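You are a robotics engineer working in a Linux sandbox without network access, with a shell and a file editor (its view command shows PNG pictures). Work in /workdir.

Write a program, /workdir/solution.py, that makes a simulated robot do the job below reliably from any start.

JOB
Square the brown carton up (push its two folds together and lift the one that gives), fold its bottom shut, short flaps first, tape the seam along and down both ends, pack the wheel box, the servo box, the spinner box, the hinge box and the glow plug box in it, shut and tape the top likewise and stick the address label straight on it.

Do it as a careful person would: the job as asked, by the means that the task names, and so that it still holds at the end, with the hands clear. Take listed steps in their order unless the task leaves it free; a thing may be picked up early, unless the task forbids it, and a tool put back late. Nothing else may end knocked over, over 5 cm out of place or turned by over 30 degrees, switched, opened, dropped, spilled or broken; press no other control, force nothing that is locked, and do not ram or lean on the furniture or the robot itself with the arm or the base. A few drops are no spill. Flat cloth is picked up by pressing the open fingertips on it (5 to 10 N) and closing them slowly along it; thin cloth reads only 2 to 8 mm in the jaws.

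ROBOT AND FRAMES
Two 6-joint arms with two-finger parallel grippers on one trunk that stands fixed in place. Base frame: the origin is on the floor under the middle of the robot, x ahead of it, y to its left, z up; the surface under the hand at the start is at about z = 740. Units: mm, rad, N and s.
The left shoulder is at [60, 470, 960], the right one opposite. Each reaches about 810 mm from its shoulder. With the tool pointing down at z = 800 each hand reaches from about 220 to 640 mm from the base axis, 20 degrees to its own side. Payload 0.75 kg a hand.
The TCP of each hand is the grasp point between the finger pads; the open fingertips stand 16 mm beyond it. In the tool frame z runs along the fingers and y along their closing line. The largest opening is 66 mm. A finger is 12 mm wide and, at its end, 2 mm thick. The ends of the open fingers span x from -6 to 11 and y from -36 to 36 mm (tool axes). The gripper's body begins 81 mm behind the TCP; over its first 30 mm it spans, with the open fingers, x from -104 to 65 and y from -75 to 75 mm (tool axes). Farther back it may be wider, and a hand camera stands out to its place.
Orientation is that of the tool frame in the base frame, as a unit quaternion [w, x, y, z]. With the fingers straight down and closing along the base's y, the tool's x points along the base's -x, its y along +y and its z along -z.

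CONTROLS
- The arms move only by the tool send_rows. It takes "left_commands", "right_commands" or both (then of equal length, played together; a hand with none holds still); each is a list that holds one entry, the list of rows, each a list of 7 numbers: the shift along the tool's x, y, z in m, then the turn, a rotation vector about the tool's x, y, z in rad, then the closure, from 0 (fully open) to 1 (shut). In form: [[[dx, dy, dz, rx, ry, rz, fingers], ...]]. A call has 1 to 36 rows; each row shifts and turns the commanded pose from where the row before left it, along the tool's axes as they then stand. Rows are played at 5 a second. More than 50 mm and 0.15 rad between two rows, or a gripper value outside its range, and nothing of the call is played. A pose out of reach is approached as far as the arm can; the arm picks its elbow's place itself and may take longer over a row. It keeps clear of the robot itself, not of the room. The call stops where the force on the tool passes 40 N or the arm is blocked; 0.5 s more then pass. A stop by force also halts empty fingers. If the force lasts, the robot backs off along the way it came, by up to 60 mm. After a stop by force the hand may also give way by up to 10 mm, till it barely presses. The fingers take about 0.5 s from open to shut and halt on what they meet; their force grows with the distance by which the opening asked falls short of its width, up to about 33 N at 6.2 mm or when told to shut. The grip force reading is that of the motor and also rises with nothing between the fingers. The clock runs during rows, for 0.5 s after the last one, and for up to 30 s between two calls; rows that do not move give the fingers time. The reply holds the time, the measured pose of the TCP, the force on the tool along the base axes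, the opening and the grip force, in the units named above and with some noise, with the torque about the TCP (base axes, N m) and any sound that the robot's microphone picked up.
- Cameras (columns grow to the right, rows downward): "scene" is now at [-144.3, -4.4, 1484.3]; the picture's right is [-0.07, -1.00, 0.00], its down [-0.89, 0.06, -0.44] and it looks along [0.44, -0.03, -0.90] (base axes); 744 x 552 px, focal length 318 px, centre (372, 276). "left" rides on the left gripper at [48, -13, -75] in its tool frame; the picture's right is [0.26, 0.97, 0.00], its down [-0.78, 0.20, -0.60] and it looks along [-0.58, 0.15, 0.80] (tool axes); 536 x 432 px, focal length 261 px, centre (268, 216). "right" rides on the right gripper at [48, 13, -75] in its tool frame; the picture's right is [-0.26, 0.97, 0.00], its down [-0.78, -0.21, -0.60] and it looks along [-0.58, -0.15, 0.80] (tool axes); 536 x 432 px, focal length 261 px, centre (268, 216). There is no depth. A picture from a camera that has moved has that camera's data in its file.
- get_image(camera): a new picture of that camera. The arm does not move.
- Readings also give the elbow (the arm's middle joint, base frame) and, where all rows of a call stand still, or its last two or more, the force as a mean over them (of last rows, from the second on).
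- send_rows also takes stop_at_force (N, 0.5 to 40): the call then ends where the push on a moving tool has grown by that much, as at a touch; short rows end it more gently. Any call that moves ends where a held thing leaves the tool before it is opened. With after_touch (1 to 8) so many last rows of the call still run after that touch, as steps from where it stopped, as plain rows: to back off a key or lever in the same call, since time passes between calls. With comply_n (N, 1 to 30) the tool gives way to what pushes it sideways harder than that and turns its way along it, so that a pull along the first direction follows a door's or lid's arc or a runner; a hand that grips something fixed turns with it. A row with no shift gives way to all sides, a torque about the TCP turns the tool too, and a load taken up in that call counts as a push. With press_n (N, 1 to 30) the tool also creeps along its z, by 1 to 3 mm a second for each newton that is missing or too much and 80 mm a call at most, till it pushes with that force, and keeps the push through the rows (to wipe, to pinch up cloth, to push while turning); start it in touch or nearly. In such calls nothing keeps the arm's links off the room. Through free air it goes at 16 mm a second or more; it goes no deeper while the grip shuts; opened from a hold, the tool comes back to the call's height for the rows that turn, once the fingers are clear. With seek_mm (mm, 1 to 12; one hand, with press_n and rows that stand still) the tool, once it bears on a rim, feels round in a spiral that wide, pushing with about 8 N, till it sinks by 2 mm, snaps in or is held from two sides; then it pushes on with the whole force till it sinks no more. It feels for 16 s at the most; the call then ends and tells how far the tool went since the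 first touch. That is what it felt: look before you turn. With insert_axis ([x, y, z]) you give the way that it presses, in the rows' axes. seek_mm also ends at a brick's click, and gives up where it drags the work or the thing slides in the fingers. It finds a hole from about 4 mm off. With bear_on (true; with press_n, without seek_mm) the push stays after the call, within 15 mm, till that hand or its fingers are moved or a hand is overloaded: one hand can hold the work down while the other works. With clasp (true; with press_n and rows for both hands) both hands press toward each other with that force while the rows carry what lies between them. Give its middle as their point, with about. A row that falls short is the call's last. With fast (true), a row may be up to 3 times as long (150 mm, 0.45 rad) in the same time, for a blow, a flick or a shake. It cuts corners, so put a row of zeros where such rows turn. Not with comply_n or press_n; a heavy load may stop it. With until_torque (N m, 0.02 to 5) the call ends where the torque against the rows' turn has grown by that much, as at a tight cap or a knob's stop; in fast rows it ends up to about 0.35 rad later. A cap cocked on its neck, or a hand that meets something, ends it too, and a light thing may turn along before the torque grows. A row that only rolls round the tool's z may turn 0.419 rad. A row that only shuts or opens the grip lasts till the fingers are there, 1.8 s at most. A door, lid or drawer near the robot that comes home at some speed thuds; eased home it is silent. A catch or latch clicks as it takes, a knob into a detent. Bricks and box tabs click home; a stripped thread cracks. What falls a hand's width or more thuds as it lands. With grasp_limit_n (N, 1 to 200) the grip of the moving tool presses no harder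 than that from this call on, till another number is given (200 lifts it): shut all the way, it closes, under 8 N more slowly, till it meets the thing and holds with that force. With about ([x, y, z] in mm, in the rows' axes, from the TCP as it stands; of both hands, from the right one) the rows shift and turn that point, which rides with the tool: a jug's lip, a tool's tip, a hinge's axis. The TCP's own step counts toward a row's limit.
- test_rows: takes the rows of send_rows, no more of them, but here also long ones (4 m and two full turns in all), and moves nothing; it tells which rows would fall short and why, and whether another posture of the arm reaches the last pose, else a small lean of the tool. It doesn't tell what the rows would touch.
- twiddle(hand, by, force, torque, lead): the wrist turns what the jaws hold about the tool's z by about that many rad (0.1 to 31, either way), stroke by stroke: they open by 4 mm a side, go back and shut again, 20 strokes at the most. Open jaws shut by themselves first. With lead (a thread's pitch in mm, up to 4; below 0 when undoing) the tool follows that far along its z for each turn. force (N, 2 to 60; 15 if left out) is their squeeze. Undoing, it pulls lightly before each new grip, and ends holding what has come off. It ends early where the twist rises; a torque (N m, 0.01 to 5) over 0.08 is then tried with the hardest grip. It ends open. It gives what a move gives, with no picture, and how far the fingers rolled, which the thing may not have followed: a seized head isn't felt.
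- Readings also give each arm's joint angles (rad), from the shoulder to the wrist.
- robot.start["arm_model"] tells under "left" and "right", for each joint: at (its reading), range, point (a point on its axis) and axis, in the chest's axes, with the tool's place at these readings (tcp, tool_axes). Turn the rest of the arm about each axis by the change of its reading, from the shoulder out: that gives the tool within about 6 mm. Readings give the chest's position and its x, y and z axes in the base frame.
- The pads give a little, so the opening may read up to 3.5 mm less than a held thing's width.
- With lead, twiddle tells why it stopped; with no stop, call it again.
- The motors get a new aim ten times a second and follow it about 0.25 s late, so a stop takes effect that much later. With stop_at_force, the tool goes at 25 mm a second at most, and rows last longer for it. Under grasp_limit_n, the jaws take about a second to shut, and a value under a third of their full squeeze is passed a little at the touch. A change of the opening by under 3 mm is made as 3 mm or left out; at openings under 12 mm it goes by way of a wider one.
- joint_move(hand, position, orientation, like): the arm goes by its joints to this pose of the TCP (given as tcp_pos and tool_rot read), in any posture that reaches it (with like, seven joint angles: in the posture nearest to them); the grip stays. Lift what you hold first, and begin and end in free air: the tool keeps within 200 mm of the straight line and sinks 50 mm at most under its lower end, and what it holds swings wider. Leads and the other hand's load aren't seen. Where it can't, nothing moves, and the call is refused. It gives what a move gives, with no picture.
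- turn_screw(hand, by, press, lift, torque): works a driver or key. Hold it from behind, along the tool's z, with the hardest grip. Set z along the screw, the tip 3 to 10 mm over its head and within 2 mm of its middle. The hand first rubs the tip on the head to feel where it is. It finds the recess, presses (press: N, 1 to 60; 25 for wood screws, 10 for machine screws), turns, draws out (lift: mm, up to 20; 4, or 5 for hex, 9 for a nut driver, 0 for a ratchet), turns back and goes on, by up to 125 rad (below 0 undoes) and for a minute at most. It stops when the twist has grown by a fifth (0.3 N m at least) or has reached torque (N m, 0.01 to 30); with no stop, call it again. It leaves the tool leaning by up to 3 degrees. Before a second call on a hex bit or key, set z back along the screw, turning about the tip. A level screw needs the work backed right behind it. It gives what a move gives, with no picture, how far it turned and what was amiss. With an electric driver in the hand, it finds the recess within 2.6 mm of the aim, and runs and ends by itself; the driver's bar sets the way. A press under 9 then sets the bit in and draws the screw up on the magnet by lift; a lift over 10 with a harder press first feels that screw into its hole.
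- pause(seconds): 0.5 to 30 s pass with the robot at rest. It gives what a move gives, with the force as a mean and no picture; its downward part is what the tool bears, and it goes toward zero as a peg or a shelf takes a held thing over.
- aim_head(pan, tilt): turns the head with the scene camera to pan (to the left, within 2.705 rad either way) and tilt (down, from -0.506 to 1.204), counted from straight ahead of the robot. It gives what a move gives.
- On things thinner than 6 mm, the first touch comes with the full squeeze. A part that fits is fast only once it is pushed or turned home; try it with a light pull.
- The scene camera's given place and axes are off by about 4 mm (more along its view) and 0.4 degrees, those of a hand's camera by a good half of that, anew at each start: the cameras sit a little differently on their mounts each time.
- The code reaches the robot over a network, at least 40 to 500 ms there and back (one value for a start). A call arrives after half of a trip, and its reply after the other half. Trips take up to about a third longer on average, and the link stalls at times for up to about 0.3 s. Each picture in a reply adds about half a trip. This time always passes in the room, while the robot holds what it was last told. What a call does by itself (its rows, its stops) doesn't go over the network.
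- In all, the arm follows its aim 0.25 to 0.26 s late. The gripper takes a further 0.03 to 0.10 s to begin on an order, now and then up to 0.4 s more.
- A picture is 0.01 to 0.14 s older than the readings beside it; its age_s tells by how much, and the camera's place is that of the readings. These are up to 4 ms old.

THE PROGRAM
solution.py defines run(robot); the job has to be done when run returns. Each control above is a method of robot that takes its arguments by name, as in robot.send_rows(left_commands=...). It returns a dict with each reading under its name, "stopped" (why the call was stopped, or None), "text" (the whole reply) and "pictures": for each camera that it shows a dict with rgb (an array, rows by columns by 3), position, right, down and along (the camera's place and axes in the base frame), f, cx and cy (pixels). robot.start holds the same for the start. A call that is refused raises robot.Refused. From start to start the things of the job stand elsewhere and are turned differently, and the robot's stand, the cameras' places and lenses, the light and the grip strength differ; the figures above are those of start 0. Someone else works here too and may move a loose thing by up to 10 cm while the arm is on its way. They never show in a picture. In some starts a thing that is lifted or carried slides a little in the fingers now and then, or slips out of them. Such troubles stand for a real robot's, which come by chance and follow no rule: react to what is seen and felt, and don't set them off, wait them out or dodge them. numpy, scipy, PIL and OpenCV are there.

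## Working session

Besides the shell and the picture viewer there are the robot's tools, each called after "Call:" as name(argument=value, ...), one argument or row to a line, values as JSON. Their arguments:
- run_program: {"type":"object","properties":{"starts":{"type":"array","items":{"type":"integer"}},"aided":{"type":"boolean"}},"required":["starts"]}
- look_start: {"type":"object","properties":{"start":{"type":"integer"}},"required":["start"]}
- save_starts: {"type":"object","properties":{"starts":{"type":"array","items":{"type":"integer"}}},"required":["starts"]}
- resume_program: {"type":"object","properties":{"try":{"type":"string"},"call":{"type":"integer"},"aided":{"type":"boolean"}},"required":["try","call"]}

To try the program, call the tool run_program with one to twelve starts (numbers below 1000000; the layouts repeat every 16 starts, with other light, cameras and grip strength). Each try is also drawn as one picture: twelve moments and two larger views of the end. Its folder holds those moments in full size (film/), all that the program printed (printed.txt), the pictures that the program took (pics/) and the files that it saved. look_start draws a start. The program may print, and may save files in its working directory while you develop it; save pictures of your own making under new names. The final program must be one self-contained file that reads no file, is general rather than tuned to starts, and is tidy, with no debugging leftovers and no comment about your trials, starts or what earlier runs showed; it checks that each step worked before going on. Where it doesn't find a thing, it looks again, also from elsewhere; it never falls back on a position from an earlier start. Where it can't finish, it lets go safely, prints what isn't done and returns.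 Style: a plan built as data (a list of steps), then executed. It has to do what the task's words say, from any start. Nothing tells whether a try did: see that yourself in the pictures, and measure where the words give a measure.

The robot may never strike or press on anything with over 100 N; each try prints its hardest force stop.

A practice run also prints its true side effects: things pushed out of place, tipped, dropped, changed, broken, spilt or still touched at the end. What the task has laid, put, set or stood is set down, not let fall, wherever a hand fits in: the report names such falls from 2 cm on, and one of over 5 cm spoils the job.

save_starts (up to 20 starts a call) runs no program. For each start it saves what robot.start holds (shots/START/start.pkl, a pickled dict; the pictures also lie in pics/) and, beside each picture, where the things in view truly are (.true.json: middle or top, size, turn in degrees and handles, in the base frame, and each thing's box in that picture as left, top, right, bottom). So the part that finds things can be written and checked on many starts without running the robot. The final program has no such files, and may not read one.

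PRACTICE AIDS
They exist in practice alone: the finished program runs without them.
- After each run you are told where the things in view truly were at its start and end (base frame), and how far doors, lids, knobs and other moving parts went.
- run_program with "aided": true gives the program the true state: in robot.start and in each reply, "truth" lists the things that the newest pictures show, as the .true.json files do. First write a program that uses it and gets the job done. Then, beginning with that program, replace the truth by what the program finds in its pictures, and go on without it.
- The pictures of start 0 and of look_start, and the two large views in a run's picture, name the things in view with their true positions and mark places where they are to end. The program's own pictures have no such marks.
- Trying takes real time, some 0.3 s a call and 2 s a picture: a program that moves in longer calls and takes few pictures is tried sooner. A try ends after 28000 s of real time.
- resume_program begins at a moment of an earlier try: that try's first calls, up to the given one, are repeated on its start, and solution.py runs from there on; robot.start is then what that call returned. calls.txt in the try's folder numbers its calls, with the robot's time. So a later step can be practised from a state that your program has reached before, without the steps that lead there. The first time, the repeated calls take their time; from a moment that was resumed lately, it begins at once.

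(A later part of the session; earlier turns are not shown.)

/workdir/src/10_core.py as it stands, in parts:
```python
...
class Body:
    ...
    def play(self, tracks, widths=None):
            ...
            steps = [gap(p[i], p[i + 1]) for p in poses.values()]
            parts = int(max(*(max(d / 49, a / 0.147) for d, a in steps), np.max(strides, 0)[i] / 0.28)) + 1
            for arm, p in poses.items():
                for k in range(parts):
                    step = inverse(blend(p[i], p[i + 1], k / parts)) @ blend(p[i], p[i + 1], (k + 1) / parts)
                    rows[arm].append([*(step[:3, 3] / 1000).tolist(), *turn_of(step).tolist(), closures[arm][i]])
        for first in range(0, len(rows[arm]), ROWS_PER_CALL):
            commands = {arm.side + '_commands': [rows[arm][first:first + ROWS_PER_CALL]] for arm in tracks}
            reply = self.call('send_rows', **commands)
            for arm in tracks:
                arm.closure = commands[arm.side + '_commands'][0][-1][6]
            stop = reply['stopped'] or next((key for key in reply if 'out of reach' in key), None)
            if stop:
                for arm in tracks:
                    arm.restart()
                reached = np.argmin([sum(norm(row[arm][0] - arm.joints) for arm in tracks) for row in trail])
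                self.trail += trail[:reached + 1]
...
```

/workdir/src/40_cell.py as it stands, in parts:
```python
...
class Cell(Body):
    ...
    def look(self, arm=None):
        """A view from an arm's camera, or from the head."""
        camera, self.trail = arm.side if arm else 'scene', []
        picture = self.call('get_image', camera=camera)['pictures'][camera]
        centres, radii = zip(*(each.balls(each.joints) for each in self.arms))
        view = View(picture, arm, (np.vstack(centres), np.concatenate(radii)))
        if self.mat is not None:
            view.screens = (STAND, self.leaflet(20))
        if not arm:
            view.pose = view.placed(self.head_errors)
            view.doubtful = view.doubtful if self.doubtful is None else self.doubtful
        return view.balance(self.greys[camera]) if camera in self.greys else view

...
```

Call:
run_program(
  starts=[200,201,202,203,204,205,206,208,210,212,214,220],
  aided=false,
)

```text
start 200: the program ran to its end; ended at 838 s after 361 calls; force stops 0; side effects: none; picture: runs/133_start200/film.png
truly, at the start (base frame, mm): brown carton middle [355.0, 26.0, 742.0], turned -74.0 degrees; wheel box middle [488.0, 238.0, 753.0], turned -33.0 degrees; brown carton inside top [312.0, 13.0, 818.0], turned -74.0 degrees; servo box middle [343.0, 236.0, 755.0], turned 139.0 degrees; spinner box middle [595.0, 265.0, 760.0], turned 92.0 degrees; hinge box middle [504.0, 377.0, 750.0], turned 44.0 degrees; glow plug box middle [312.0, 368.0, 751.0], turned 53.0 degrees; address label middle [477.0, -310.0, 815.0], turned -92.0 degrees; brown carton back wall middle [397.0, -118.0, 751.0], turned to 178.0 degrees (shut 90.0, open 0.0); brown carton back bottom flap middle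 [311.0, -143.0, 751.0], turned to 0.0 degrees (shut 90.0, open 0.0); brown carton left wall middle [345.0, 59.0, 748.0], turned to 2.0 degrees (shut 90.0, open 0.0); brown carton front bottom flap middle [269.0, 1.0, 742.0], turned to 0.0 degrees (shut 90.0, open 0.0); brown carton left bottom flap middle [263.0, 36.0, 748.0], turned to 0.0 degrees (shut 90.0, open 0.0); brown carton back top flap middle [482.0, -93.0, 751.0], turned to 0.0 degrees (shut 90.0, open 0.0); brown carton front top flap middle [440.0, 51.0, 742.0], turned to 0.0 degrees (shut 90.0, open 0.0); brown carton left top flap middle [426.0, 83.0, 748.0], turned to 0.0 degrees (shut 90.0, open 0.0)
truly, at the end (base frame, mm): glow plug box middle [453.0, -95.0, 758.0], turned -130.0 degrees; address label middle [364.0, -116.0, 845.0], turned 52.0 degrees; label feeder middle [503.0, -310.0, 777.0], turned -92.0 degrees; blue tape gun middle [504.0, -505.0, 769.0], turned 7.0 degrees; brown carton back top flap middle [363.0, -122.0, 843.0], turned to 90.2 degrees (shut 90.0, open 0.0); brown carton right top flap middle [441.0, -139.0, 836.0], turned to 94.5 degrees (shut 90.0, open 0.0); brown carton back wall middle [338.0, -152.0, 792.0], turned to 92.4 degrees (shut 90.0, open 0.0); brown carton right wall middle [471.0, -162.0, 792.0], turned to 87.6 degrees (shut 90.0, open 0.0); brown carton front top flap middle [407.0, -59.0, 843.0], turned to 90.3 degrees (shut 90.0, open 0.0)
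truly, parts that move: brown carton back wall turns from 90 (shut) to 0 (open) degrees: 178 at the start, 45 to 178 on the way, 92.4 at the end; brown carton back bottom flap turns from 90 (shut) to 0 (open) degrees: 0 at the start, -6.5 to 90.4 on the way, 90 at the end; brown carton left wall turns from 90 (shut) to 0 (open) degrees: 2 at the start, 2 to 135 on the way, 87.6 at the end; brown carton front bottom flap turns from 90 (shut) to 0 (open) degrees: 0 at the start, -0.8 to 90.4 on the way, 90 at the end; brown carton left bottom flap turns from 90 (shut) to 0 (open) degrees: 0 at the start, 0 to 150.6 on the way, 89.9 at the end; brown carton back top flap turns from 90 (shut) to 0 (open) degrees: 0 at the start, -44 to 90.4 on the way, 90.2 at the end; brown carton front top flap turns from 90 (shut) to 0 (open) degrees: 0 at the start, -43.7 to 90.4 on the way, 90.3 at the end; brown carton left top flap turns from 90 (shut) to 0 (open) degrees: 0 at the start, -1.2 to 149.2 on the way, 90.5 at the end

start 201: the program ran to its end; ended at 815 s after 340 calls; force stops 0; side effects: none; picture: runs/133_start201/film.png
truly, at the start (base frame, mm): brown carton middle [376.0, 44.0, 742.0], turned -91.0 degrees; wheel box middle [358.0, 232.0, 753.0], turned -45.0 degrees; brown carton inside top [331.0, 45.0, 818.0], turned -91.0 degrees; servo box middle [308.0, 387.0, 755.0], turned 1.0 degrees; spinner box middle [460.0, 314.0, 760.0], turned 55.0 degrees; hinge box middle [395.0, 455.0, 750.0], turned 179.0 degrees; glow plug box middle [613.0, 401.0, 751.0], turned 18.0 degrees; address label middle [553.0, -310.0, 815.0], turned -89.0 degrees; brown carton back wall middle [373.0, -106.0, 751.0], turned to 178.0 degrees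 (shut 90.0, open 0.0); brown carton back bottom flap middle [284.0, -104.0, 751.0], turned to 0.0 degrees (shut 90.0, open 0.0); brown carton left wall middle [377.0, 79.0, 748.0], turned to 2.0 degrees (shut 90.0, open 0.0); brown carton front bottom flap middle [287.0, 46.0, 742.0], turned to 0.0 degrees (shut 90.0, open 0.0); brown carton left bottom flap middle [292.0, 81.0, 748.0], turned to 0.0 degrees (shut 90.0, open 0.0); brown carton back top flap middle [461.0, -108.0, 751.0], turned to 0.0 degrees (shut 90.0, open 0.0); brown carton front top flap middle [465.0, 42.0, 742.0], turned to 0.0 degrees (shut 90.0, open 0.0); brown carton left top flap middle [461.0, 77.0, 748.0], turned to 0.0 degrees (shut 90.0, open 0.0)
truly, at the end (base frame, mm): glow plug box middle [450.0, -104.0, 758.0], turned 51.0 degrees; address label middle [359.0, -122.0, 845.0], turned 51.0 degrees; blue tape gun middle [473.0, -505.0, 769.0], turned 13.0 degrees; brown carton back top flap middle [357.0, -127.0, 843.0], turned to 90.2 degrees (shut 90.0, open 0.0); brown carton right top flap middle [436.0, -142.0, 836.0], turned to 94.5 degrees (shut 90.0, open 0.0); brown carton back wall middle [333.0, -157.0, 792.0], turned to 92.3 degrees (shut 90.0, open 0.0); brown carton right wall middle [467.0, -165.0, 792.0], turned to 87.7 degrees (shut 90.0, open 0.0); label feeder middle [579.0, -310.0, 777.0], turned -89.0 degrees; brown carton front top flap middle [401.0, -63.0, 843.0], turned to 90.3 degrees (shut 90.0, open 0.0); brown carton left top flap middle [322.0, -48.0, 839.0], turned to 90.0 degrees (shut 90.0, open 0.0)
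truly, parts that move: brown carton back wall turns from 90 (shut) to 0 (open) degrees: 178 at the start, 47.1 to 178 on the way, 92.3 at the end; brown carton back bottom flap turns from 90 (shut) to 0 (open) degrees: 0 at the start, -1.4 to 90.4 on the way, 90 at the end; brown carton left wall turns from 90 (shut) to 0 (open) degrees: 2 at the start, 2 to 132.9 on the way, 87.7 at the end; brown carton front bottom flap turns from 90 (shut) to 0 (open) degrees: 0 at the start, -1.4 to 90.4 on the way, 90 at the end; brown carton left bottom flap turns from 90 (shut) to 0 (open) degrees: 0 at the start, 0 to 153.3 on the way, 89.9 at the end; brown carton back top flap turns from 90 (shut) to 0 (open) degrees: 0 at the start, -44.3 to 90.4 on the way, 90.2 at the end; brown carton front top flap turns from 90 (shut) to 0 (open) degrees: 0 at the start, -43.7 to 90.4 on the way, 90.3 at the end; brown carton left top flap turns from 90 (shut) to 0 (open) degrees: 0 at the start, -0.9 to 145.8 on the way, 90 at the end

start 202: the program ran to its end; ended at 893 s after 380 calls; force stops 0; side effects: none; picture: runs/133_start202/film.png
truly, at the start (base frame, mm): brown carton middle [516.0, -38.0, 742.0], turned -87.0 degrees; wheel box middle [396.0, 140.0, 753.0], turned 118.0 degrees; brown carton inside top [472.0, -41.0, 818.0], turned -87.0 degrees; servo box middle [444.0, 253.0, 755.0], turned -134.0 degrees; spinner box middle [536.0, 239.0, 760.0], turned 52.0 degrees; hinge box middle [637.0, 283.0, 750.0], turned 144.0 degrees; glow plug box middle [529.0, 126.0, 751.0], turned 36.0 degrees; address label middle [607.0, -408.0, 815.0], turned -101.0 degrees; brown carton front bottom flap middle [427.0, -44.0, 742.0], turned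 to 0.0 degrees (shut 90.0, open 0.0); brown carton left bottom flap middle [429.0, -8.0, 748.0], turned to 0.0 degrees (shut 90.0, open 0.0); brown carton back bottom flap middle [436.0, -193.0, 751.0], turned to 0.0 degrees (shut 90.0, open 0.0); brown carton left wall middle [514.0, -3.0, 748.0], turned to 2.0 degrees (shut 90.0, open 0.0); brown carton back wall middle [525.0, -188.0, 751.0], turned to 178.0 degrees (shut 90.0, open 0.0); brown carton left top flap middle [599.0, 2.0, 748.0], turned to 0.0 degrees (shut 90.0, open 0.0); brown carton front top flap middle [605.0, -33.0, 742.0], turned to 0.0 degrees (shut 90.0, open 0.0); brown carton back top flap middle [614.0, -183.0, 751.0], turned to 0.0 degrees (shut 90.0, open 0.0)
truly, at the end (base frame, mm): glow plug box middle [498.0, -94.0, 758.0], turned -126.0 degrees; address label middle [411.0, -110.0, 845.0], turned 56.0 degrees; brown carton back top flap middle [411.0, -117.0, 843.0], turned to 90.3 degrees (shut 90.0, open 0.0); brown carton back wall middle [389.0, -148.0, 792.0], turned to 91.7 degrees (shut 90.0, open 0.0); brown carton right top flap middle [491.0, -127.0, 836.0], turned to 94.8 degrees (shut 90.0, open 0.0); label feeder middle [633.0, -413.0, 777.0], turned -101.0 degrees; blue tape gun middle [568.0, -568.0, 769.0], turned -1.0 degrees; brown carton right wall middle [523.0, -147.0, 792.0], turned to 88.3 degrees (shut 90.0, open 0.0)
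truly, parts that move: brown carton front bottom flap turns from 90 (shut) to 0 (open) degrees: 0 at the start, -1.3 to 90.4 on the way, 90 at the end; brown carton left bottom flap turns from 90 (shut) to 0 (open) degrees: 0 at the start, 0 to 153.3 on the way, 89.9 at the end; brown carton back bottom flap turns from 90 (shut) to 0 (open) degrees: 0 at the start, -6.4 to 90.4 on the way, 90 at the end; brown carton left wall turns from 90 (shut) to 0 (open) degrees: 2 at the start, 2 to 133.6 on the way, 88.3 at the end; brown carton back wall turns from 90 (shut) to 0 (open) degrees: 178 at the start, 46.4 to 178 on the way, 91.7 at the end; brown carton left top flap turns from 90 (shut) to 0 (open) degrees: 0 at the start, -0.2 to 149.1 on the way, 90.8 at the end; brown carton front top flap turns from 90 (shut) to 0 (open) degrees: 0 at the start, -43.7 to 90.4 on the way, 90.3 at the end; brown carton back top flap turns from 90 (shut) to 0 (open) degrees: 0 at the start, -45.2 to 90.5 on the way, 90.3 at the end

start 203: the program ran to its end; ended at 776 s after 358 calls; force stops 0; side effects: none; picture: runs/133_start203/film.png
truly, at the start (base frame, mm): brown carton middle [420.0, -10.0, 742.0], turned -90.0 degrees; wheel box middle [415.0, 152.0, 753.0], turned 17.0 degrees; brown carton inside top [375.0, -10.0, 818.0], turned -90.0 degrees; servo box middle [301.0, 141.0, 755.0], turned 99.0 degrees; spinner box middle [399.0, 339.0, 760.0], turned -35.0 degrees; hinge box middle [558.0, 328.0, 750.0], turned 60.0 degrees; glow plug box middle [283.0, 345.0, 751.0], turned -114.0 degrees; address label middle [555.0, -375.0, 815.0], turned -90.0 degrees; brown carton front bottom flap middle [331.0, -10.0, 742.0], turned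 to 0.0 degrees (shut 90.0, open 0.0); brown carton back bottom flap middle [331.0, -160.0, 751.0], turned to 0.0 degrees (shut 90.0, open 0.0); brown carton left bottom flap middle [335.0, 25.0, 748.0], turned to 0.0 degrees (shut 90.0, open 0.0); brown carton back wall middle [420.0, -160.0, 751.0], turned to 178.0 degrees (shut 90.0, open 0.0); brown carton left wall middle [420.0, 25.0, 748.0], turned to 2.0 degrees (shut 90.0, open 0.0); brown carton front top flap middle [509.0, -10.0, 742.0], turned to 0.0 degrees (shut 90.0, open 0.0); brown carton back top flap middle [509.0, -160.0, 751.0], turned to 0.0 degrees (shut 90.0, open 0.0); brown carton left top flap middle [505.0, 25.0, 748.0], turned to 0.0 degrees (shut 90.0, open 0.0)
truly, at the end (base frame, mm): glow plug box middle [447.0, -99.0, 758.0], turned 48.0 degrees; address label middle [358.0, -113.0, 845.0], turned 49.0 degrees; blue tape gun middle [457.0, -523.0, 769.0], turned 5.0 degrees; brown carton back top flap middle [357.0, -118.0, 843.0], turned to 90.2 degrees (shut 90.0, open 0.0); brown carton right top flap middle [435.0, -137.0, 837.0], turned to 93.9 degrees (shut 90.0, open 0.0); brown carton back wall middle [332.0, -147.0, 792.0], turned to 92.6 degrees (shut 90.0, open 0.0); label feeder middle [581.0, -375.0, 777.0], turned -90.0 degrees; brown carton right wall middle [464.0, -161.0, 792.0], turned to 87.4 degrees (shut 90.0, open 0.0); brown carton front top flap middle [404.0, -56.0, 843.0], turned to 90.3 degrees (shut 90.0, open 0.0)
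truly, parts that move: brown carton front bottom flap turns from 90 (shut) to 0 (open) degrees: 0 at the start, -1.4 to 90.4 on the way, 90.1 at the end; brown carton back bottom flap turns from 90 (shut) to 0 (open) degrees: 0 at the start, -5.7 to 90.4 on the way, 90.1 at the end; brown carton left bottom flap turns from 90 (shut) to 0 (open) degrees: 0 at the start, 0 to 153 on the way, 89.9 at the end; brown carton back wall turns from 90 (shut) to 0 (open) degrees: 178 at the start, 50.4 to 178 on the way, 92.6 at the end; brown carton left wall turns from 90 (shut) to 0 (open) degrees: 2 at the start, 2 to 129.6 on the way, 87.4 at the end; brown carton front top flap turns from 90 (shut) to 0 (open) degrees: 0 at the start, -45.2 to 90.3 on the way, 90.3 at the end; brown carton back top flap turns from 90 (shut) to 0 (open) degrees: 0 at the start, -44.7 to 90.4 on the way, 90.2 at the end; brown carton left top flap turns from 90 (shut) to 0 (open) degrees: 0 at the start, -0.5 to 149.1 on the way, 90.5 at the end

start 204: the program ran to its end; ended at 818 s after 367 calls; force stops 0; side effects: none; picture: runs/133_start204/film.png
truly, at the start (base frame, mm): brown carton middle [473.0, 3.0, 742.0], turned -93.0 degrees; wheel box middle [507.0, 196.0, 753.0], turned -72.0 degrees; brown carton inside top [428.0, 6.0, 818.0], turned -93.0 degrees; servo box middle [511.0, 380.0, 755.0], turned 103.0 degrees; spinner box middle [401.0, 241.0, 760.0], turned -102.0 degrees; hinge box middle [705.0, 275.0, 750.0], turned -126.0 degrees; glow plug box middle [503.0, 286.0, 751.0], turned -10.0 degrees; address label middle [671.0, -351.0, 815.0], turned -91.0 degrees; brown carton back bottom flap middle [375.0, -141.0, 751.0], turned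 to 0.0 degrees (shut 90.0, open 0.0); brown carton front bottom flap middle [384.0, 8.0, 742.0], turned to 0.0 degrees (shut 90.0, open 0.0); brown carton back wall middle [463.0, -147.0, 751.0], turned to 178.0 degrees (shut 90.0, open 0.0); brown carton left bottom flap middle [390.0, 43.0, 748.0], turned to 0.0 degrees (shut 90.0, open 0.0); brown carton left wall middle [475.0, 38.0, 748.0], turned to 2.0 degrees (shut 90.0, open 0.0); brown carton back top flap middle [552.0, -152.0, 751.0], turned to 0.0 degrees (shut 90.0, open 0.0); brown carton left top flap middle [559.0, 33.0, 748.0], turned to 0.0 degrees (shut 90.0, open 0.0); brown carton front top flap middle [561.0, -2.0, 742.0], turned to 0.0 degrees (shut 90.0, open 0.0)
truly, at the end (base frame, mm): glow plug box middle [509.0, -103.0, 758.0], turned 52.0 degrees; address label middle [418.0, -120.0, 845.0], turned 53.0 degrees; brown carton back top flap middle [419.0, -127.0, 843.0], turned to 90.2 degrees (shut 90.0, open 0.0); brown carton back wall middle [395.0, -157.0, 792.0], turned to 91.5 degrees (shut 90.0, open 0.0); brown carton right top flap middle [498.0, -141.0, 837.0], turned to 93.9 degrees (shut 90.0, open 0.0); blue tape gun middle [565.0, -518.0, 769.0], turned -1.0 degrees; brown carton right wall middle [529.0, -164.0, 792.0], turned to 88.5 degrees (shut 90.0, open 0.0); brown carton left top flap middle [383.0, -49.0, 839.0], turned to 90.6 degrees (shut 90.0, open 0.0); brown carton front top flap middle [463.0, -63.0, 843.0], turned to 90.3 degrees (shut 90.0, open 0.0)
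truly, parts that move: brown carton back bottom flap turns from 90 (shut) to 0 (open) degrees: 0 at the start, -5.7 to 90.4 on the way, 90 at the end; brown carton front bottom flap turns from 90 (shut) to 0 (open) degrees: 0 at the start, -1.4 to 90.4 on the way, 90 at the end; brown carton back wall turns from 90 (shut) to 0 (open) degrees: 178 at the start, 48.4 to 178 on the way, 91.5 at the end; brown carton left bottom flap turns from 90 (shut) to 0 (open) degrees: 0 at the start, 0 to 154.1 on the way, 89.9 at the end; brown carton left wall turns from 90 (shut) to 0 (open) degrees: 2 at the start, 2 to 131.6 on the way, 88.5 at the end; brown carton back top flap turns from 90 (shut) to 0 (open) degrees: 0 at the start, -44.1 to 90.5 on the way, 90.2 at the end; brown carton left top flap turns from 90 (shut) to 0 (open) degrees: 0 at the start, -5.5 to 147.9 on the way, 90.6 at the end; brown carton front top flap turns from 90 (shut) to 0 (open) degrees: 0 at the start, -45 to 90.4 on the way, 90.3 at the end

start 205: the program ran to its end; ended at 870 s after 334 calls; force stops 0; side effects: none; picture: runs/133_start205/film.png
truly, at the start (base frame, mm): brown carton middle [420.0, -10.0, 742.0], turned -90.0 degrees; wheel box middle [444.0, 395.0, 753.0], turned 22.0 degrees; brown carton inside top [375.0, -10.0, 818.0], turned -90.0 degrees; servo box middle [499.0, 232.0, 755.0], turned 60.0 degrees; spinner box middle [543.0, 343.0, 760.0], turned -84.0 degrees; hinge box middle [404.0, 263.0, 750.0], turned -158.0 degrees; glow plug box middle [286.0, 374.0, 751.0], turned 120.0 degrees; address label middle [555.0, -375.0, 815.0], turned -90.0 degrees; brown carton back bottom flap middle [331.0, -160.0, 751.0], turned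 to 0.0 degrees (shut 90.0, open 0.0); brown carton front bottom flap middle [331.0, -10.0, 742.0], turned to 0.0 degrees (shut 90.0, open 0.0); brown carton left bottom flap middle [335.0, 25.0, 748.0], turned to 0.0 degrees (shut 90.0, open 0.0); brown carton back wall middle [420.0, -160.0, 751.0], turned to 178.0 degrees (shut 90.0, open 0.0); brown carton left wall middle [420.0, 25.0, 748.0], turned to 2.0 degrees (shut 90.0, open 0.0); brown carton back top flap middle [509.0, -160.0, 751.0], turned to 0.0 degrees (shut 90.0, open 0.0); brown carton left top flap middle [505.0, 25.0, 748.0], turned to 0.0 degrees (shut 90.0, open 0.0); brown carton front top flap middle [509.0, -10.0, 742.0], turned to 0.0 degrees (shut 90.0, open 0.0)
truly, at the end (base frame, mm): glow plug box middle [454.0, -96.0, 758.0], turned 51.0 degrees; address label middle [368.0, -118.0, 845.0], turned 53.0 degrees; blue tape gun middle [459.0, -514.0, 769.0], turned 5.0 degrees; brown carton back top flap middle [365.0, -123.0, 843.0], turned to 90.2 degrees (shut 90.0, open 0.0); brown carton right top flap middle [444.0, -137.0, 836.0], turned to 95.1 degrees (shut 90.0, open 0.0); brown carton back wall middle [342.0, -153.0, 792.0], turned to 92.1 degrees (shut 90.0, open 0.0); label feeder middle [581.0, -375.0, 777.0], turned -90.0 degrees; brown carton right wall middle [475.0, -159.0, 792.0], turned to 87.9 degrees (shut 90.0, open 0.0); brown carton front top flap middle [408.0, -58.0, 843.0], turned to 90.3 degrees (shut 90.0, open 0.0); brown carton left top flap middle [329.0, -45.0, 839.0], turned to 90.7 degrees (shut 90.0, open 0.0)
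truly, parts that move: brown carton back bottom flap turns from 90 (shut) to 0 (open) degrees: 0 at the start, -2.6 to 90.4 on the way, 90 at the end; brown carton front bottom flap turns from 90 (shut) to 0 (open) degrees: 0 at the start, -1.2 to 90.4 on the way, 90 at the end; brown carton left bottom flap turns from 90 (shut) to 0 (open) degrees: 0 at the start, 0 to 155.1 on the way, 89.9 at the end; brown carton back wall turns from 90 (shut) to 0 (open) degrees: 178 at the start, 45 to 178 on the way, 92.1 at the end; brown carton left wall turns from 90 (shut) to 0 (open) degrees: 2 at the start, 2 to 135 on the way, 87.9 at the end; brown carton back top flap turns from 90 (shut) to 0 (open) degrees: 0 at the start, -44.4 to 90.5 on the way, 90.2 at the end; brown carton left top flap turns from 90 (shut) to 0 (open) degrees: 0 at the start, -0.5 to 149.4 on the way, 90.7 at the end; brown carton front top flap turns from 90 (shut) to 0 (open) degrees: 0 at the start, -44.4 to 90.4 on the way, 90.3 at the end

start 206: the program ran to its end; ended at 621 s after 288 calls; force stops 0; side effects: none; picture: runs/133_start206/film.png
truly, at the start (base frame, mm): brown carton middle [450.0, 114.0, 742.0], turned -76.0 degrees; wheel box middle [656.0, 260.0, 753.0], turned -4.0 degrees; brown carton inside top [406.0, 103.0, 818.0], turned -76.0 degrees; servo box middle [417.0, 490.0, 755.0], turned -84.0 degrees; spinner box middle [635.0, 359.0, 760.0], turned -164.0 degrees; hinge box middle [527.0, 392.0, 750.0], turned 118.0 degrees; glow plug box middle [485.0, 292.0, 751.0], turned -8.0 degrees; address label middle [654.0, -303.0, 815.0], turned -93.0 degrees; brown carton back bottom flap middle [400.0, -54.0, 751.0], turned to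 0.0 degrees (shut 90.0, open 0.0); brown carton front bottom flap middle [363.0, 92.0, 742.0], turned to 0.0 degrees (shut 90.0, open 0.0); brown carton left bottom flap middle [359.0, 127.0, 748.0], turned to 0.0 degrees (shut 90.0, open 0.0); brown carton left wall middle [441.0, 148.0, 748.0], turned to 2.0 degrees (shut 90.0, open 0.0); brown carton back wall middle [486.0, -32.0, 751.0], turned to 178.0 degrees (shut 90.0, open 0.0); brown carton left top flap middle [523.0, 168.0, 748.0], turned to 0.0 degrees (shut 90.0, open 0.0); brown carton front top flap middle [536.0, 135.0, 742.0], turned to 0.0 degrees (shut 90.0, open 0.0); brown carton back top flap middle [572.0, -10.0, 751.0], turned to 0.0 degrees (shut 90.0, open 0.0)
truly, at the end (base frame, mm): brown carton middle [473.0, -28.0, 792.0], turned -36.0 degrees; glow plug box middle [500.0, -98.0, 758.0], turned -126.0 degrees; address label middle [654.0, -303.0, 815.0], turned -93.0 degrees; blue tape gun middle [411.0, -455.0, 767.0], turned -15.0 degrees; brown carton back top flap middle [405.0, -131.0, 866.0], turned to 53.3 degrees (shut 90.0, open 0.0); brown carton back wall middle [387.0, -155.0, 792.0], turned to 91.7 degrees (shut 90.0, open 0.0); brown carton right top flap middle [489.0, -136.0, 837.0], turned to 93.9 degrees (shut 90.0, open 0.0); brown carton right wall middle [521.0, -158.0, 792.0], turned to 88.3 degrees (shut 90.0, open 0.0); brown carton front top flap middle [456.0, -53.0, 866.0], turned to 53.3 degrees (shut 90.0, open 0.0); brown carton left top flap middle [371.0, -48.0, 839.0], turned to 90.5 degrees (shut 90.0, open 0.0)
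truly, parts that move: brown carton back bottom flap turns from 90 (shut) to 0 (open) degrees: 0 at the start, -5.1 to 90.4 on the way, 90.1 at the end; brown carton front bottom flap turns from 90 (shut) to 0 (open) degrees: 0 at the start, 0 to 90.4 on the way, 90.1 at the end; brown carton left bottom flap turns from 90 (shut) to 0 (open) degrees: 0 at the start, 0 to 154.8 on the way, 89.9 at the end; brown carton left wall turns from 90 (shut) to 0 (open) degrees: 2 at the start, 2 to 135 on the way, 88.3 at the end; brown carton back wall turns from 90 (shut) to 0 (open) degrees: 178 at the start, 45 to 178 on the way, 91.7 at the end; brown carton left top flap turns from 90 (shut) to 0 (open) degrees: 0 at the start, -5.1 to 149 on the way, 90.5 at the end; brown carton front top flap turns from 90 (shut) to 0 (open) degrees: 0 at the start, -42.5 to 90.4 on the way, 53.3 at the end; brown carton back top flap turns from 90 (shut) to 0 (open) degrees: 0 at the start, -43.9 to 90.5 on the way, 53.3 at the end
Could not put the tape gun back after the bottom: no way is found for the righting of the gun.
Could not take the tape gun for the top: no way is found for the righting of the gun.
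Not done: take the tape gun for the top; tape the top; put the tape gun back after the top; make sure of the top tape's hidden end; take the label; stick it on; take the hands clear

start 208: the program ran to its end; ended at 980 s after 407 calls; force stops 5, the hardest at 45 N; side effects: none; picture: runs/133_start208/film.png
truly, at the start (base frame, mm): brown carton middle [302.0, -146.0, 742.0], turned -88.0 degrees; wheel box middle [402.0, 163.0, 753.0], turned -169.0 degrees; brown carton inside top [258.0, -148.0, 818.0], turned -88.0 degrees; servo box middle [503.0, 120.0, 755.0], turned 91.0 degrees; spinner box middle [289.0, 248.0, 760.0], turned 21.0 degrees; hinge box middle [450.0, 313.0, 750.0], turned 109.0 degrees; glow plug box middle [306.0, 113.0, 751.0], turned -99.0 degrees; address label middle [481.0, -459.0, 815.0], turned -98.0 degrees; brown carton left wall middle [301.0, -111.0, 748.0], turned to 2.0 degrees (shut 90.0, open 0.0); brown carton left top flap middle [386.0, -108.0, 748.0], turned to 0.0 degrees (shut 90.0, open 0.0); carton leaflet middle [577.0, -165.0, 885.0], turned -90.0 degrees; brown carton back top flap middle [396.0, -293.0, 751.0], turned to 0.0 degrees (shut 90.0, open 0.0); brown carton back wall middle [307.0, -296.0, 751.0], turned to 178.0 degrees (shut 90.0, open 0.0); brown carton left bottom flap middle [216.0, -114.0, 748.0], turned to 0.0 degrees (shut 90.0, open 0.0); brown carton front top flap middle [391.0, -143.0, 742.0], turned to 0.0 degrees (shut 90.0, open 0.0); brown carton back bottom flap middle [218.0, -299.0, 751.0], turned to 0.0 degrees (shut 90.0, open 0.0)
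truly, at the end (base frame, mm): glow plug box middle [418.0, -99.0, 758.0], turned 50.0 degrees; address label middle [332.0, -116.0, 845.0], turned 51.0 degrees; label feeder middle [507.0, -462.0, 777.0], turned -98.0 degrees; brown carton right top flap middle [408.0, -139.0, 837.0], turned to 93.3 degrees (shut 90.0, open 0.0); brown carton back top flap middle [329.0, -123.0, 843.0], turned to 90.2 degrees (shut 90.0, open 0.0); brown carton back wall middle [305.0, -153.0, 792.0], turned to 91.9 degrees (shut 90.0, open 0.0); blue tape gun middle [404.0, -651.0, 769.0], turned 13.0 degrees; brown carton right wall middle [438.0, -162.0, 792.0], turned to 88.1 degrees (shut 90.0, open 0.0); carton leaflet middle [582.0, -165.0, 885.0], turned -90.0 degrees; brown carton front top flap middle [373.0, -60.0, 843.0], turned to 90.3 degrees (shut 90.0, open 0.0); brown carton left top flap middle [294.0, -45.0, 839.0], turned to 90.6 degrees (shut 90.0, open 0.0)
truly, parts that move: brown carton left wall turns from 90 (shut) to 0 (open) degrees: 2 at the start, 2 to 135.1 on the way, 88.1 at the end; brown carton left top flap turns from 90 (shut) to 0 (open) degrees: 0 at the start, -1.1 to 149.2 on the way, 90.6 at the end; brown carton back top flap turns from 90 (shut) to 0 (open) degrees: 0 at the start, -44.1 to 90.4 on the way, 90.2 at the end; brown carton back wall turns from 90 (shut) to 0 (open) degrees: 178 at the start, 45 to 178 on the way, 91.9 at the end; brown carton left bottom flap turns from 90 (shut) to 0 (open) degrees: 0 at the start, -0.1 to 154.2 on the way, 89.9 at the end; brown carton front top flap turns from 90 (shut) to 0 (open) degrees: 0 at the start, -43.1 to 90.4 on the way, 90.3 at the end; brown carton back bottom flap turns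 from 90 (shut) to 0 (open) degrees: 0 at the start, -4.1 to 90.4 on the way, 90 at the end; brown carton front bottom flap turns from 90 (shut) to 0 (open) degrees: 0 at the start, -1.3 to 90.4 on the way, 90.1 at the end

start 210: the program ran to its end; ended at 737 s after 343 calls; force stops 0; side effects: none; picture: runs/133_start210/film.png
truly, at the start (base frame, mm): brown carton middle [420.0, -10.0, 742.0], turned -90.0 degrees; wheel box middle [407.0, 209.0, 753.0], turned 68.0 degrees; brown carton inside top [375.0, -10.0, 818.0], turned -90.0 degrees; servo box middle [318.0, 365.0, 755.0], turned -176.0 degrees; spinner box middle [278.0, 212.0, 760.0], turned 89.0 degrees; hinge box middle [498.0, 342.0, 750.0], turned -34.0 degrees; glow plug box middle [283.0, 283.0, 751.0], turned 179.0 degrees; address label middle [555.0, -375.0, 815.0], turned -90.0 degrees; brown carton left bottom flap middle [335.0, 25.0, 748.0], turned to 0.0 degrees (shut 90.0, open 0.0); brown carton left wall middle [420.0, 25.0, 748.0], turned to 2.0 degrees (shut 90.0, open 0.0); brown carton front bottom flap middle [331.0, -10.0, 742.0], turned to 0.0 degrees (shut 90.0, open 0.0); brown carton back bottom flap middle [331.0, -160.0, 751.0], turned to 0.0 degrees (shut 90.0, open 0.0); brown carton left top flap middle [505.0, 25.0, 748.0], turned to 0.0 degrees (shut 90.0, open 0.0); brown carton back wall middle [420.0, -160.0, 751.0], turned to 178.0 degrees (shut 90.0, open 0.0); brown carton front top flap middle [509.0, -10.0, 742.0], turned to 0.0 degrees (shut 90.0, open 0.0); brown carton back top flap middle [509.0, -160.0, 751.0], turned to 0.0 degrees (shut 90.0, open 0.0)
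truly, at the end (base frame, mm): glow plug box middle [442.0, -108.0, 758.0], turned 48.0 degrees; address label middle [355.0, -124.0, 845.0], turned 52.0 degrees; blue tape gun middle [456.0, -522.0, 769.0], turned 4.0 degrees; brown carton back top flap middle [354.0, -128.0, 843.0], turned to 90.2 degrees (shut 90.0, open 0.0); brown carton right top flap middle [432.0, -143.0, 837.0], turned to 93.0 degrees (shut 90.0, open 0.0); brown carton back wall middle [330.0, -157.0, 792.0], turned to 92.5 degrees (shut 90.0, open 0.0); label feeder middle [581.0, -375.0, 777.0], turned -90.0 degrees; brown carton right wall middle [462.0, -166.0, 792.0], turned to 87.5 degrees (shut 90.0, open 0.0); brown carton front top flap middle [397.0, -64.0, 843.0], turned to 90.3 degrees (shut 90.0, open 0.0); brown carton left top flap middle [319.0, -48.0, 839.0], turned to 90.5 degrees (shut 90.0, open 0.0)
truly, parts that move: brown carton left bottom flap turns from 90 (shut) to 0 (open) degrees: 0 at the start, 0 to 154.2 on the way, 89.9 at the end; brown carton left wall turns from 90 (shut) to 0 (open) degrees: 2 at the start, 2 to 134.9 on the way, 87.5 at the end; brown carton front bottom flap turns from 90 (shut) to 0 (open) degrees: 0 at the start, 0 to 90.4 on the way, 90.1 at the end; brown carton back bottom flap turns from 90 (shut) to 0 (open) degrees: 0 at the start, -6.3 to 90.4 on the way, 90.1 at the end; brown carton left top flap turns from 90 (shut) to 0 (open) degrees: 0 at the start, -0.5 to 149.1 on the way, 90.5 at the end; brown carton back wall turns from 90 (shut) to 0 (open) degrees: 178 at the start, 45.1 to 178 on the way, 92.5 at the end; brown carton front top flap turns from 90 (shut) to 0 (open) degrees: 0 at the start, -45.3 to 90.3 on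 the way, 90.3 at the end; brown carton back top flap turns from 90 (shut) to 0 (open) degrees: 0 at the start, -44.4 to 90.4 on the way, 90.2 at the end

start 212: the program ran to its end; ended at 955 s after 432 calls; force stops 0; side effects: none; picture: runs/133_start212/film.png
truly, at the start (base frame, mm): brown carton middle [433.0, -78.0, 742.0], turned -78.0 degrees; wheel box middle [517.0, 237.0, 753.0], turned -26.0 degrees; brown carton inside top [389.0, -87.0, 818.0], turned -78.0 degrees; servo box middle [351.0, 334.0, 755.0], turned -36.0 degrees; spinner box middle [432.0, 138.0, 760.0], turned -70.0 degrees; hinge box middle [639.0, 247.0, 750.0], turned 92.0 degrees; glow plug box middle [549.0, 136.0, 751.0], turned 101.0 degrees; address label middle [528.0, -418.0, 815.0], turned -77.0 degrees; brown carton left bottom flap middle [342.0, -61.0, 748.0], turned to 0.0 degrees (shut 90.0, open 0.0); brown carton front bottom flap middle [346.0, -96.0, 742.0], turned to 0.0 degrees (shut 90.0, open 0.0); brown carton left wall middle [426.0, -43.0, 748.0], turned to 2.0 degrees (shut 90.0, open 0.0); brown carton back bottom flap middle [376.0, -243.0, 751.0], turned to 0.0 degrees (shut 90.0, open 0.0); brown carton back wall middle [463.0, -225.0, 751.0], turned to 178.0 degrees (shut 90.0, open 0.0); brown carton left top flap middle [509.0, -26.0, 748.0], turned to 0.0 degrees (shut 90.0, open 0.0); brown carton front top flap middle [520.0, -60.0, 742.0], turned to 0.0 degrees (shut 90.0, open 0.0); brown carton back top flap middle [550.0, -207.0, 751.0], turned to 0.0 degrees (shut 90.0, open 0.0)
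truly, at the end (base frame, mm): brown carton middle [439.0, -33.0, 792.0], turned -39.0 degrees; glow plug box middle [457.0, -101.0, 758.0], turned -128.0 degrees; address label middle [366.0, -117.0, 845.0], turned 51.0 degrees; label feeder middle [553.0, -412.0, 777.0], turned -77.0 degrees; brown carton back top flap middle [361.0, -119.0, 843.0], turned to 90.1 degrees (shut 90.0, open 0.0); brown carton right top flap middle [446.0, -136.0, 838.0], turned to 92.2 degrees (shut 90.0, open 0.0); brown carton back wall middle [337.0, -148.0, 792.0], turned to 87.8 degrees (shut 90.0, open 0.0); brown carton right wall middle [474.0, -162.0, 792.0], turned to 92.2 degrees (shut 90.0, open 0.0); brown carton front top flap middle [415.0, -63.0, 843.0], turned to 90.3 degrees (shut 90.0, open 0.0); brown carton left top flap middle [330.0, -45.0, 839.0], turned to 90.2 degrees (shut 90.0, open 0.0); blue tape gun middle [572.0, -588.0, 769.0], turned 4.0 degrees
truly, parts that move: brown carton left bottom flap turns from 90 (shut) to 0 (open) degrees: 0 at the start, 0 to 154.5 on the way, 89.8 at the end; brown carton front bottom flap turns from 90 (shut) to 0 (open) degrees: 0 at the start, -0.5 to 90.4 on the way, 90 at the end; brown carton left wall turns from 90 (shut) to 0 (open) degrees: 2 at the start, 2 to 135 on the way, 92.2 at the end; brown carton back bottom flap turns from 90 (shut) to 0 (open) degrees: 0 at the start, -2.9 to 90.4 on the way, 90 at the end; brown carton back wall turns from 90 (shut) to 0 (open) degrees: 178 at the start, 45 to 178 on the way, 87.8 at the end; brown carton left top flap turns from 90 (shut) to 0 (open) degrees: 0 at the start, -0.4 to 147.2 on the way, 90.2 at the end; brown carton front top flap turns from 90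 (shut) to 0 (open) degrees: 0 at the start, -44 to 90.4 on the way, 90.3 at the end; brown carton back top flap turns from 90 (shut) to 0 (open) degrees: 0 at the start, -44.3 to 90.4 on the way, 90.1 at the end

start 214: the program ran to its end; ended at 306 s after 147 calls; force stops 0; side effects: none; picture: runs/133_start214/film.png
truly, at the start (base frame, mm): brown carton middle [406.0, -128.0, 742.0], turned -71.0 degrees; wheel box middle [417.0, 308.0, 753.0], turned -128.0 degrees; brown carton inside top [364.0, -142.0, 818.0], turned -71.0 degrees; servo box middle [466.0, 155.0, 755.0], turned -146.0 degrees; spinner box middle [543.0, 48.0, 760.0], turned -139.0 degrees; hinge box middle [659.0, 113.0, 750.0], turned 92.0 degrees; glow plug box middle [432.0, 55.0, 751.0], turned 72.0 degrees; address label middle [646.0, -467.0, 815.0], turned -93.0 degrees; brown carton left bottom flap middle [314.0, -123.0, 748.0], turned to 0.0 degrees (shut 90.0, open 0.0); brown carton front bottom flap middle [322.0, -157.0, 742.0], turned to 0.0 degrees (shut 90.0, open 0.0); brown carton left wall middle [394.0, -95.0, 748.0], turned to 2.0 degrees (shut 90.0, open 0.0); brown carton back bottom flap middle [372.0, -298.0, 751.0], turned to 0.0 degrees (shut 90.0, open 0.0); brown carton back wall middle [456.0, -269.0, 751.0], turned to 178.0 degrees (shut 90.0, open 0.0); brown carton left top flap middle [475.0, -66.0, 748.0], turned to 0.0 degrees (shut 90.0, open 0.0); brown carton front top flap middle [490.0, -98.0, 742.0], turned to 0.0 degrees (shut 90.0, open 0.0); brown carton back top flap middle [539.0, -240.0, 751.0], turned to 0.0 degrees (shut 90.0, open 0.0)
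truly, at the end (base frame, mm): brown carton middle [468.0, -53.0, 866.0], turned -12.0 degrees; wheel box middle [417.0, 308.0, 753.0], turned -128.0 degrees; brown carton inside top [484.0, 22.0, 911.0], turned -12.0 degrees; servo box middle [337.0, 233.0, 755.0], turned -148.0 degrees; spinner box middle [542.0, 258.0, 760.0], turned -123.0 degrees; hinge box middle [564.0, 346.0, 750.0], turned 110.0 degrees; glow plug box middle [343.0, 366.0, 751.0], turned 100.0 degrees; address label middle [646.0, -467.0, 815.0], turned -93.0 degrees; brown carton front bottom flap middle [468.0, -54.0, 955.0], turned to -0.9 degrees (shut 90.0, open 0.0); brown carton back bottom flap middle [501.0, 72.0, 947.0], turned to 39.5 degrees (shut 90.0, open 0.0); brown carton back wall middle [506.0, 96.0, 866.0], turned to 92.6 degrees (shut 90.0, open 0.0); brown carton left bottom flap middle [415.0, 35.0, 911.0], turned to 93.2 degrees (shut 90.0, open 0.0); brown carton left wall middle [378.0, 44.0, 866.0], turned to 87.4 degrees (shut 90.0, open 0.0)
truly, parts that move: brown carton left bottom flap turns from 90 (shut) to 0 (open) degrees: 0 at the start, 0 to 154.6 on the way, 93.2 at the end; brown carton front bottom flap turns from 90 (shut) to 0 (open) degrees: 0 at the start, -1.4 to 1.9 on the way, -0.9 at the end; brown carton left wall turns from 90 (shut) to 0 (open) degrees: 2 at the start, 2 to 133.8 on the way, 87.4 at the end; brown carton back bottom flap turns from 90 (shut) to 0 (open) degrees: 0 at the start, -2.4 to 75 on the way, 39.5 at the end; brown carton back wall turns from 90 (shut) to 0 (open) degrees: 178 at the start, 46.2 to 178 on the way, 92.6 at the end; brown carton left top flap turns from 90 (shut) to 0 (open) degrees: 0 at the start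, 0 to 0 on the way, 0 at the end; brown carton front top flap turns from 90 (shut) to 0 (open) degrees: 0 at the start, -0.7 to 0 on the way, -0.5 at the end; brown carton back top flap turns from 90 (shut) to 0 (open) degrees: 0 at the start, -0.2 to 1.2 on the way, 1.2 at the end
Could not take the tape gun for the bottom: no way is found for the righting of the gun.
Not done: take the tape gun for the bottom; tape the bottom; put the tape gun back after the bottom; make sure of the bottom tape's hidden end; turn the carton over; spread its long flaps; pack the wheel box; pack the servo box; pack the spinner box; pack the hinge box; pack the glow plug box; bring the carton back for taping; fold the short top flaps; fold the long top flaps; take the tape gun for the top; tape the top; put the tape gun back after the top; make sure of the top tape's hidden end; take the label; stick it on; take the hands clear

start 220: the program ran to its end; ended at 899 s after 373 calls; force stops 0; side effects: none; picture: runs/133_start220/film.png
truly, at the start (base frame, mm): brown carton middle [473.0, 3.0, 742.0], turned -93.0 degrees; wheel box middle [507.0, 196.0, 753.0], turned -73.0 degrees; brown carton inside top [428.0, 5.0, 818.0], turned -93.0 degrees; servo box middle [511.0, 380.0, 755.0], turned 103.0 degrees; spinner box middle [401.0, 241.0, 760.0], turned -103.0 degrees; hinge box middle [705.0, 275.0, 750.0], turned -126.0 degrees; glow plug box middle [503.0, 285.0, 751.0], turned -10.0 degrees; address label middle [671.0, -352.0, 815.0], turned -91.0 degrees; brown carton back bottom flap middle [375.0, -141.0, 751.0], turned to 0.0 degrees (shut 90.0, open 0.0); brown carton front bottom flap middle [384.0, 8.0, 742.0], turned to 0.0 degrees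 (shut 90.0, open 0.0); brown carton left bottom flap middle [390.0, 43.0, 748.0], turned to 0.0 degrees (shut 90.0, open 0.0); brown carton left wall middle [475.0, 38.0, 748.0], turned to 2.0 degrees (shut 90.0, open 0.0); brown carton back wall middle [463.0, -147.0, 751.0], turned to 178.0 degrees (shut 90.0, open 0.0); brown carton left top flap middle [559.0, 33.0, 748.0], turned to 0.0 degrees (shut 90.0, open 0.0); brown carton front top flap middle [561.0, -3.0, 742.0], turned to 0.0 degrees (shut 90.0, open 0.0); brown carton back top flap middle [552.0, -152.0, 751.0], turned to 0.0 degrees (shut 90.0, open 0.0)
truly, at the end (base frame, mm): glow plug box middle [512.0, -109.0, 758.0], turned 56.0 degrees; address label middle [414.0, -121.0, 845.0], turned 53.0 degrees; brown carton back top flap middle [415.0, -129.0, 843.0], turned to 90.2 degrees (shut 90.0, open 0.0); brown carton back wall middle [392.0, -159.0, 792.0], turned to 92.2 degrees (shut 90.0, open 0.0); brown carton right top flap middle [494.0, -141.0, 836.0], turned to 94.6 degrees (shut 90.0, open 0.0); blue tape gun middle [564.0, -516.0, 769.0], turned -3.0 degrees; brown carton right wall middle [525.0, -163.0, 792.0], turned to 87.8 degrees (shut 90.0, open 0.0); brown carton left top flap middle [377.0, -51.0, 839.0], turned to 90.6 degrees (shut 90.0, open 0.0); brown carton front top flap middle [456.0, -63.0, 843.0], turned to 90.3 degrees (shut 90.0, open 0.0)
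truly, parts that move: brown carton back bottom flap turns from 90 (shut) to 0 (open) degrees: 0 at the start, -6.2 to 90.3 on the way, 90 at the end; brown carton front bottom flap turns from 90 (shut) to 0 (open) degrees: 0 at the start, -0.9 to 90.4 on the way, 90.1 at the end; brown carton left bottom flap turns from 90 (shut) to 0 (open) degrees: 0 at the start, 0 to 154.3 on the way, 89.9 at the end; brown carton left wall turns from 90 (shut) to 0 (open) degrees: 2 at the start, 2 to 133.5 on the way, 87.8 at the end; brown carton back wall turns from 90 (shut) to 0 (open) degrees: 178 at the start, 46.5 to 178 on the way, 92.2 at the end; brown carton left top flap turns from 90 (shut) to 0 (open) degrees: 0 at the start, -6.8 to 149.1 on the way, 90.6 at the end; brown carton front top flap turns from 90 (shut) to 0 (open) degrees: 0 at the start, -44.2 to 90.4 on the way, 90.3 at the end; brown carton back top flap turns from 90 (shut) to 0 (open) degrees: 0 at the start, -44 to 90.5 on the way, 90.2 at the end
```

```bash
cd /workdir
ls runs/133_start214/pics/*scene.png | tail -14 | xargs -n1 basename | tr '\n' ' '; tail -42 runs/133_start214/calls.txt | tr '\n' ';' | sed 's/ s / /g; s/send_rows/r/g; s/get_image/I/g'; f=$(ls runs/133_start214/pics/*scene.png | tail -14 | head -8 | sed 's/$/:270,170,500,350/'); python3 tools/mont.py /tmp/m.png 4 1.3 $f; sed -n 296,375p src/50_carton.py
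```

```text
129_scene.png 131_scene.png 138_scene.png 140_scene.png 145_scene.png 147_scene.png 155_scene.png 157_scene.png 159_scene.png 167_scene.png 168_scene.png 169_scene.png 170_scene.png 171_scene.png 106 187.1 r;107 187.2 I;108 196.0 r;109 196.1 I;110 197.6 r;111 199.2 r;112 204.8 r;113 206.6 r;114 207.8 r;115 207.9 I;116 212.7 r;117 212.8 I;118 218.5 r;119 225.1 pause;120 227.7 r;121 227.8 I;122 234.1 r;123 234.2 I;124 235.3 r;125 236.3 r;126 237.3 r;127 241.4 r;128 256.9 pause;129 259.3 r;130 259.4 I;131 265.5 r;132 265.6 I;133 270.0 r;134 270.1 I;135 271.2 r;136 272.2 r;137 273.3 r;138 277.2 r;139 292.8 pause;140 295.0 r;141 295.1 I;142 298.5 I;143 298.7 I;144 299.0 I;145 299.3 I;146 302.3 r;147 306.1 r;    flaps = carton.flaps.copy()
    flaps[which] = rad(angle)
    return carton.but(flaps=flaps)


@motion(BOTH, 30, side=(1, -1), lean=(22, 29))
def short_fold(cell, arm, deepest, side, lean):
    """The fingers go astride a short flap and push it with the outer one's pad, for on their slippery ends the open
    carton would shear away. They take it so far down that it springs back no higher than level."""
    out, start = -arm.sign * X, max(0, deg(cell.carton.flaps[SHORT].min()))

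    def pad(angle, radius, aside, tilt, width, off=0):
        axes = tool_axes(np.tan(rad(lean)) * side * Y - Z - np.tan(rad(tilt)) * out, x=-side * Y)
        point = on_flap(out, np.clip(angle, start, deepest), radius, off) + aside * side * Y
        return cell.carton.frame @ tool_at(point, axes, TIP + (8.5, width / 2 * np.sign(axes[:, 1] @ out), 0))

    folding = [pad(*key) for key in SHORT_FOLD]
    astride = pad(*SHORT_FOLD[0], off=11)
    return [shifted(astride, 45 * Z), astride] + folding + folding[-2:4:-1] + [shifted(folding[5], 70 * Z)]


def fold_short_flaps(cell, deepest, hold):
    ways, count = cell.approach(short_fold, deepest=deepest), 2 + len(SHORT_FOLD)
    widths = [short_fold.width] + [key[4] for key in SHORT_FOLD]
    cell.move(legs(ways, 1, count), speed=[90] + [55] * 9 + [40] * 2, widths=dict.fromkeys(ways, widths))
    cell.wait(hold)
    cell.carton = with_flaps(cell.carton, SHORT, 92)
    cell.move(legs(ways, count), speed=90)


def are_folded(cell, pair, least):
    """Whether a pair of flaps is folded by some degrees. If not, the hands may have hidden one from the first look."""
    likely = [cell.carton] + [with_flaps(cell.carton, which, 5) for which in (pair[:1], pair[1:], pair)]
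    if cell.see_carton(*likely).flaps[pair].min() < rad(least):
        cell.park()
        cell.see_carton(*likely)
    return cell.carton.flaps[pair].min() >= rad(least)


def short_flaps_are_in(cell, *_):
    return are_folded(cell, SHORT, 55)


@motion(BOTH, 0, facing=(1, -1), tilt=(3, 10, 18), lean=(0, -10, -20))
def long_fold(cell, arm, facing, tilt, lean):
    """The left arm is the softer one in this direction and has to lead, or the carton would slip from between."""
    def tip(angle, radius, off):
        lead = 15 * np.cos(rad(angle)) * ramp(angle, start, start + 14) * (arm is cell.left and not off)
        return tool_at(on_flap(out, angle, radius, off) - lead * out, axes, leading_edge(tilt, angle, facing))

    out = arm.sign * Y
    start = min(deg(cell.carton.flaps[0 if arm is cell.right else 2]), 30)
    keys = [(start, 100, 30), (start, 62, 20)]
    keys += [(start + share * (60 - start), 60 - 8 * share, 0) for share in (0, 0.25, 0.5, 0.75, 1)]
    keys += [(80, 48, 0), (106, 50, 0), (45, 55, 15), (20, 100, 25)]
    tilt, lean = (40 - tilt, lean) if arm is cell.right else (22 - tilt / 2, 45 + lean)
    axes = tool_axes(-Z - np.tan(rad(tilt)) * out - np.tan(rad(lean)) * X, x=-facing * out)
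    return [cell.carton.frame @ tip(*key) for key in keys]


def fold_long_flaps(cell):
    ways = cell.approach(long_fold)
    cell.move(legs(ways, 1, 2), speed=100)
    cell.settle(*cell.arms)
    cell.move(legs(ways, 2, -2), speed=[60] + [50] * 4 + [40] * 2)
    cell.wait(15)
    cell.carton = with_flaps(cell.carton, LONG, 52)
    cell.move(legs(ways, -2), speed=[80, 120])


def long_flaps_are_in(cell):
    return are_folded(cell, LONG, 40)


@motion(BOTH, 0, lean=(28, 22, 34, 40))
def push_outward(cell, arm, lean):
    out = -arm.sign * Y
    keys = [(0, 115, 22), (0, 58, 22), (0, 58, 4), (20, 58, 3), (40, 58, 2), (60, 58, 0), (80, 58, 0), (95, 58, 0),
            (95, 58, 0), (95, 58, 0), (70, 58, 0), (45, 62, 10), (15, 125, 10)]
    return [cell.carton.frame @ tool_at(
```

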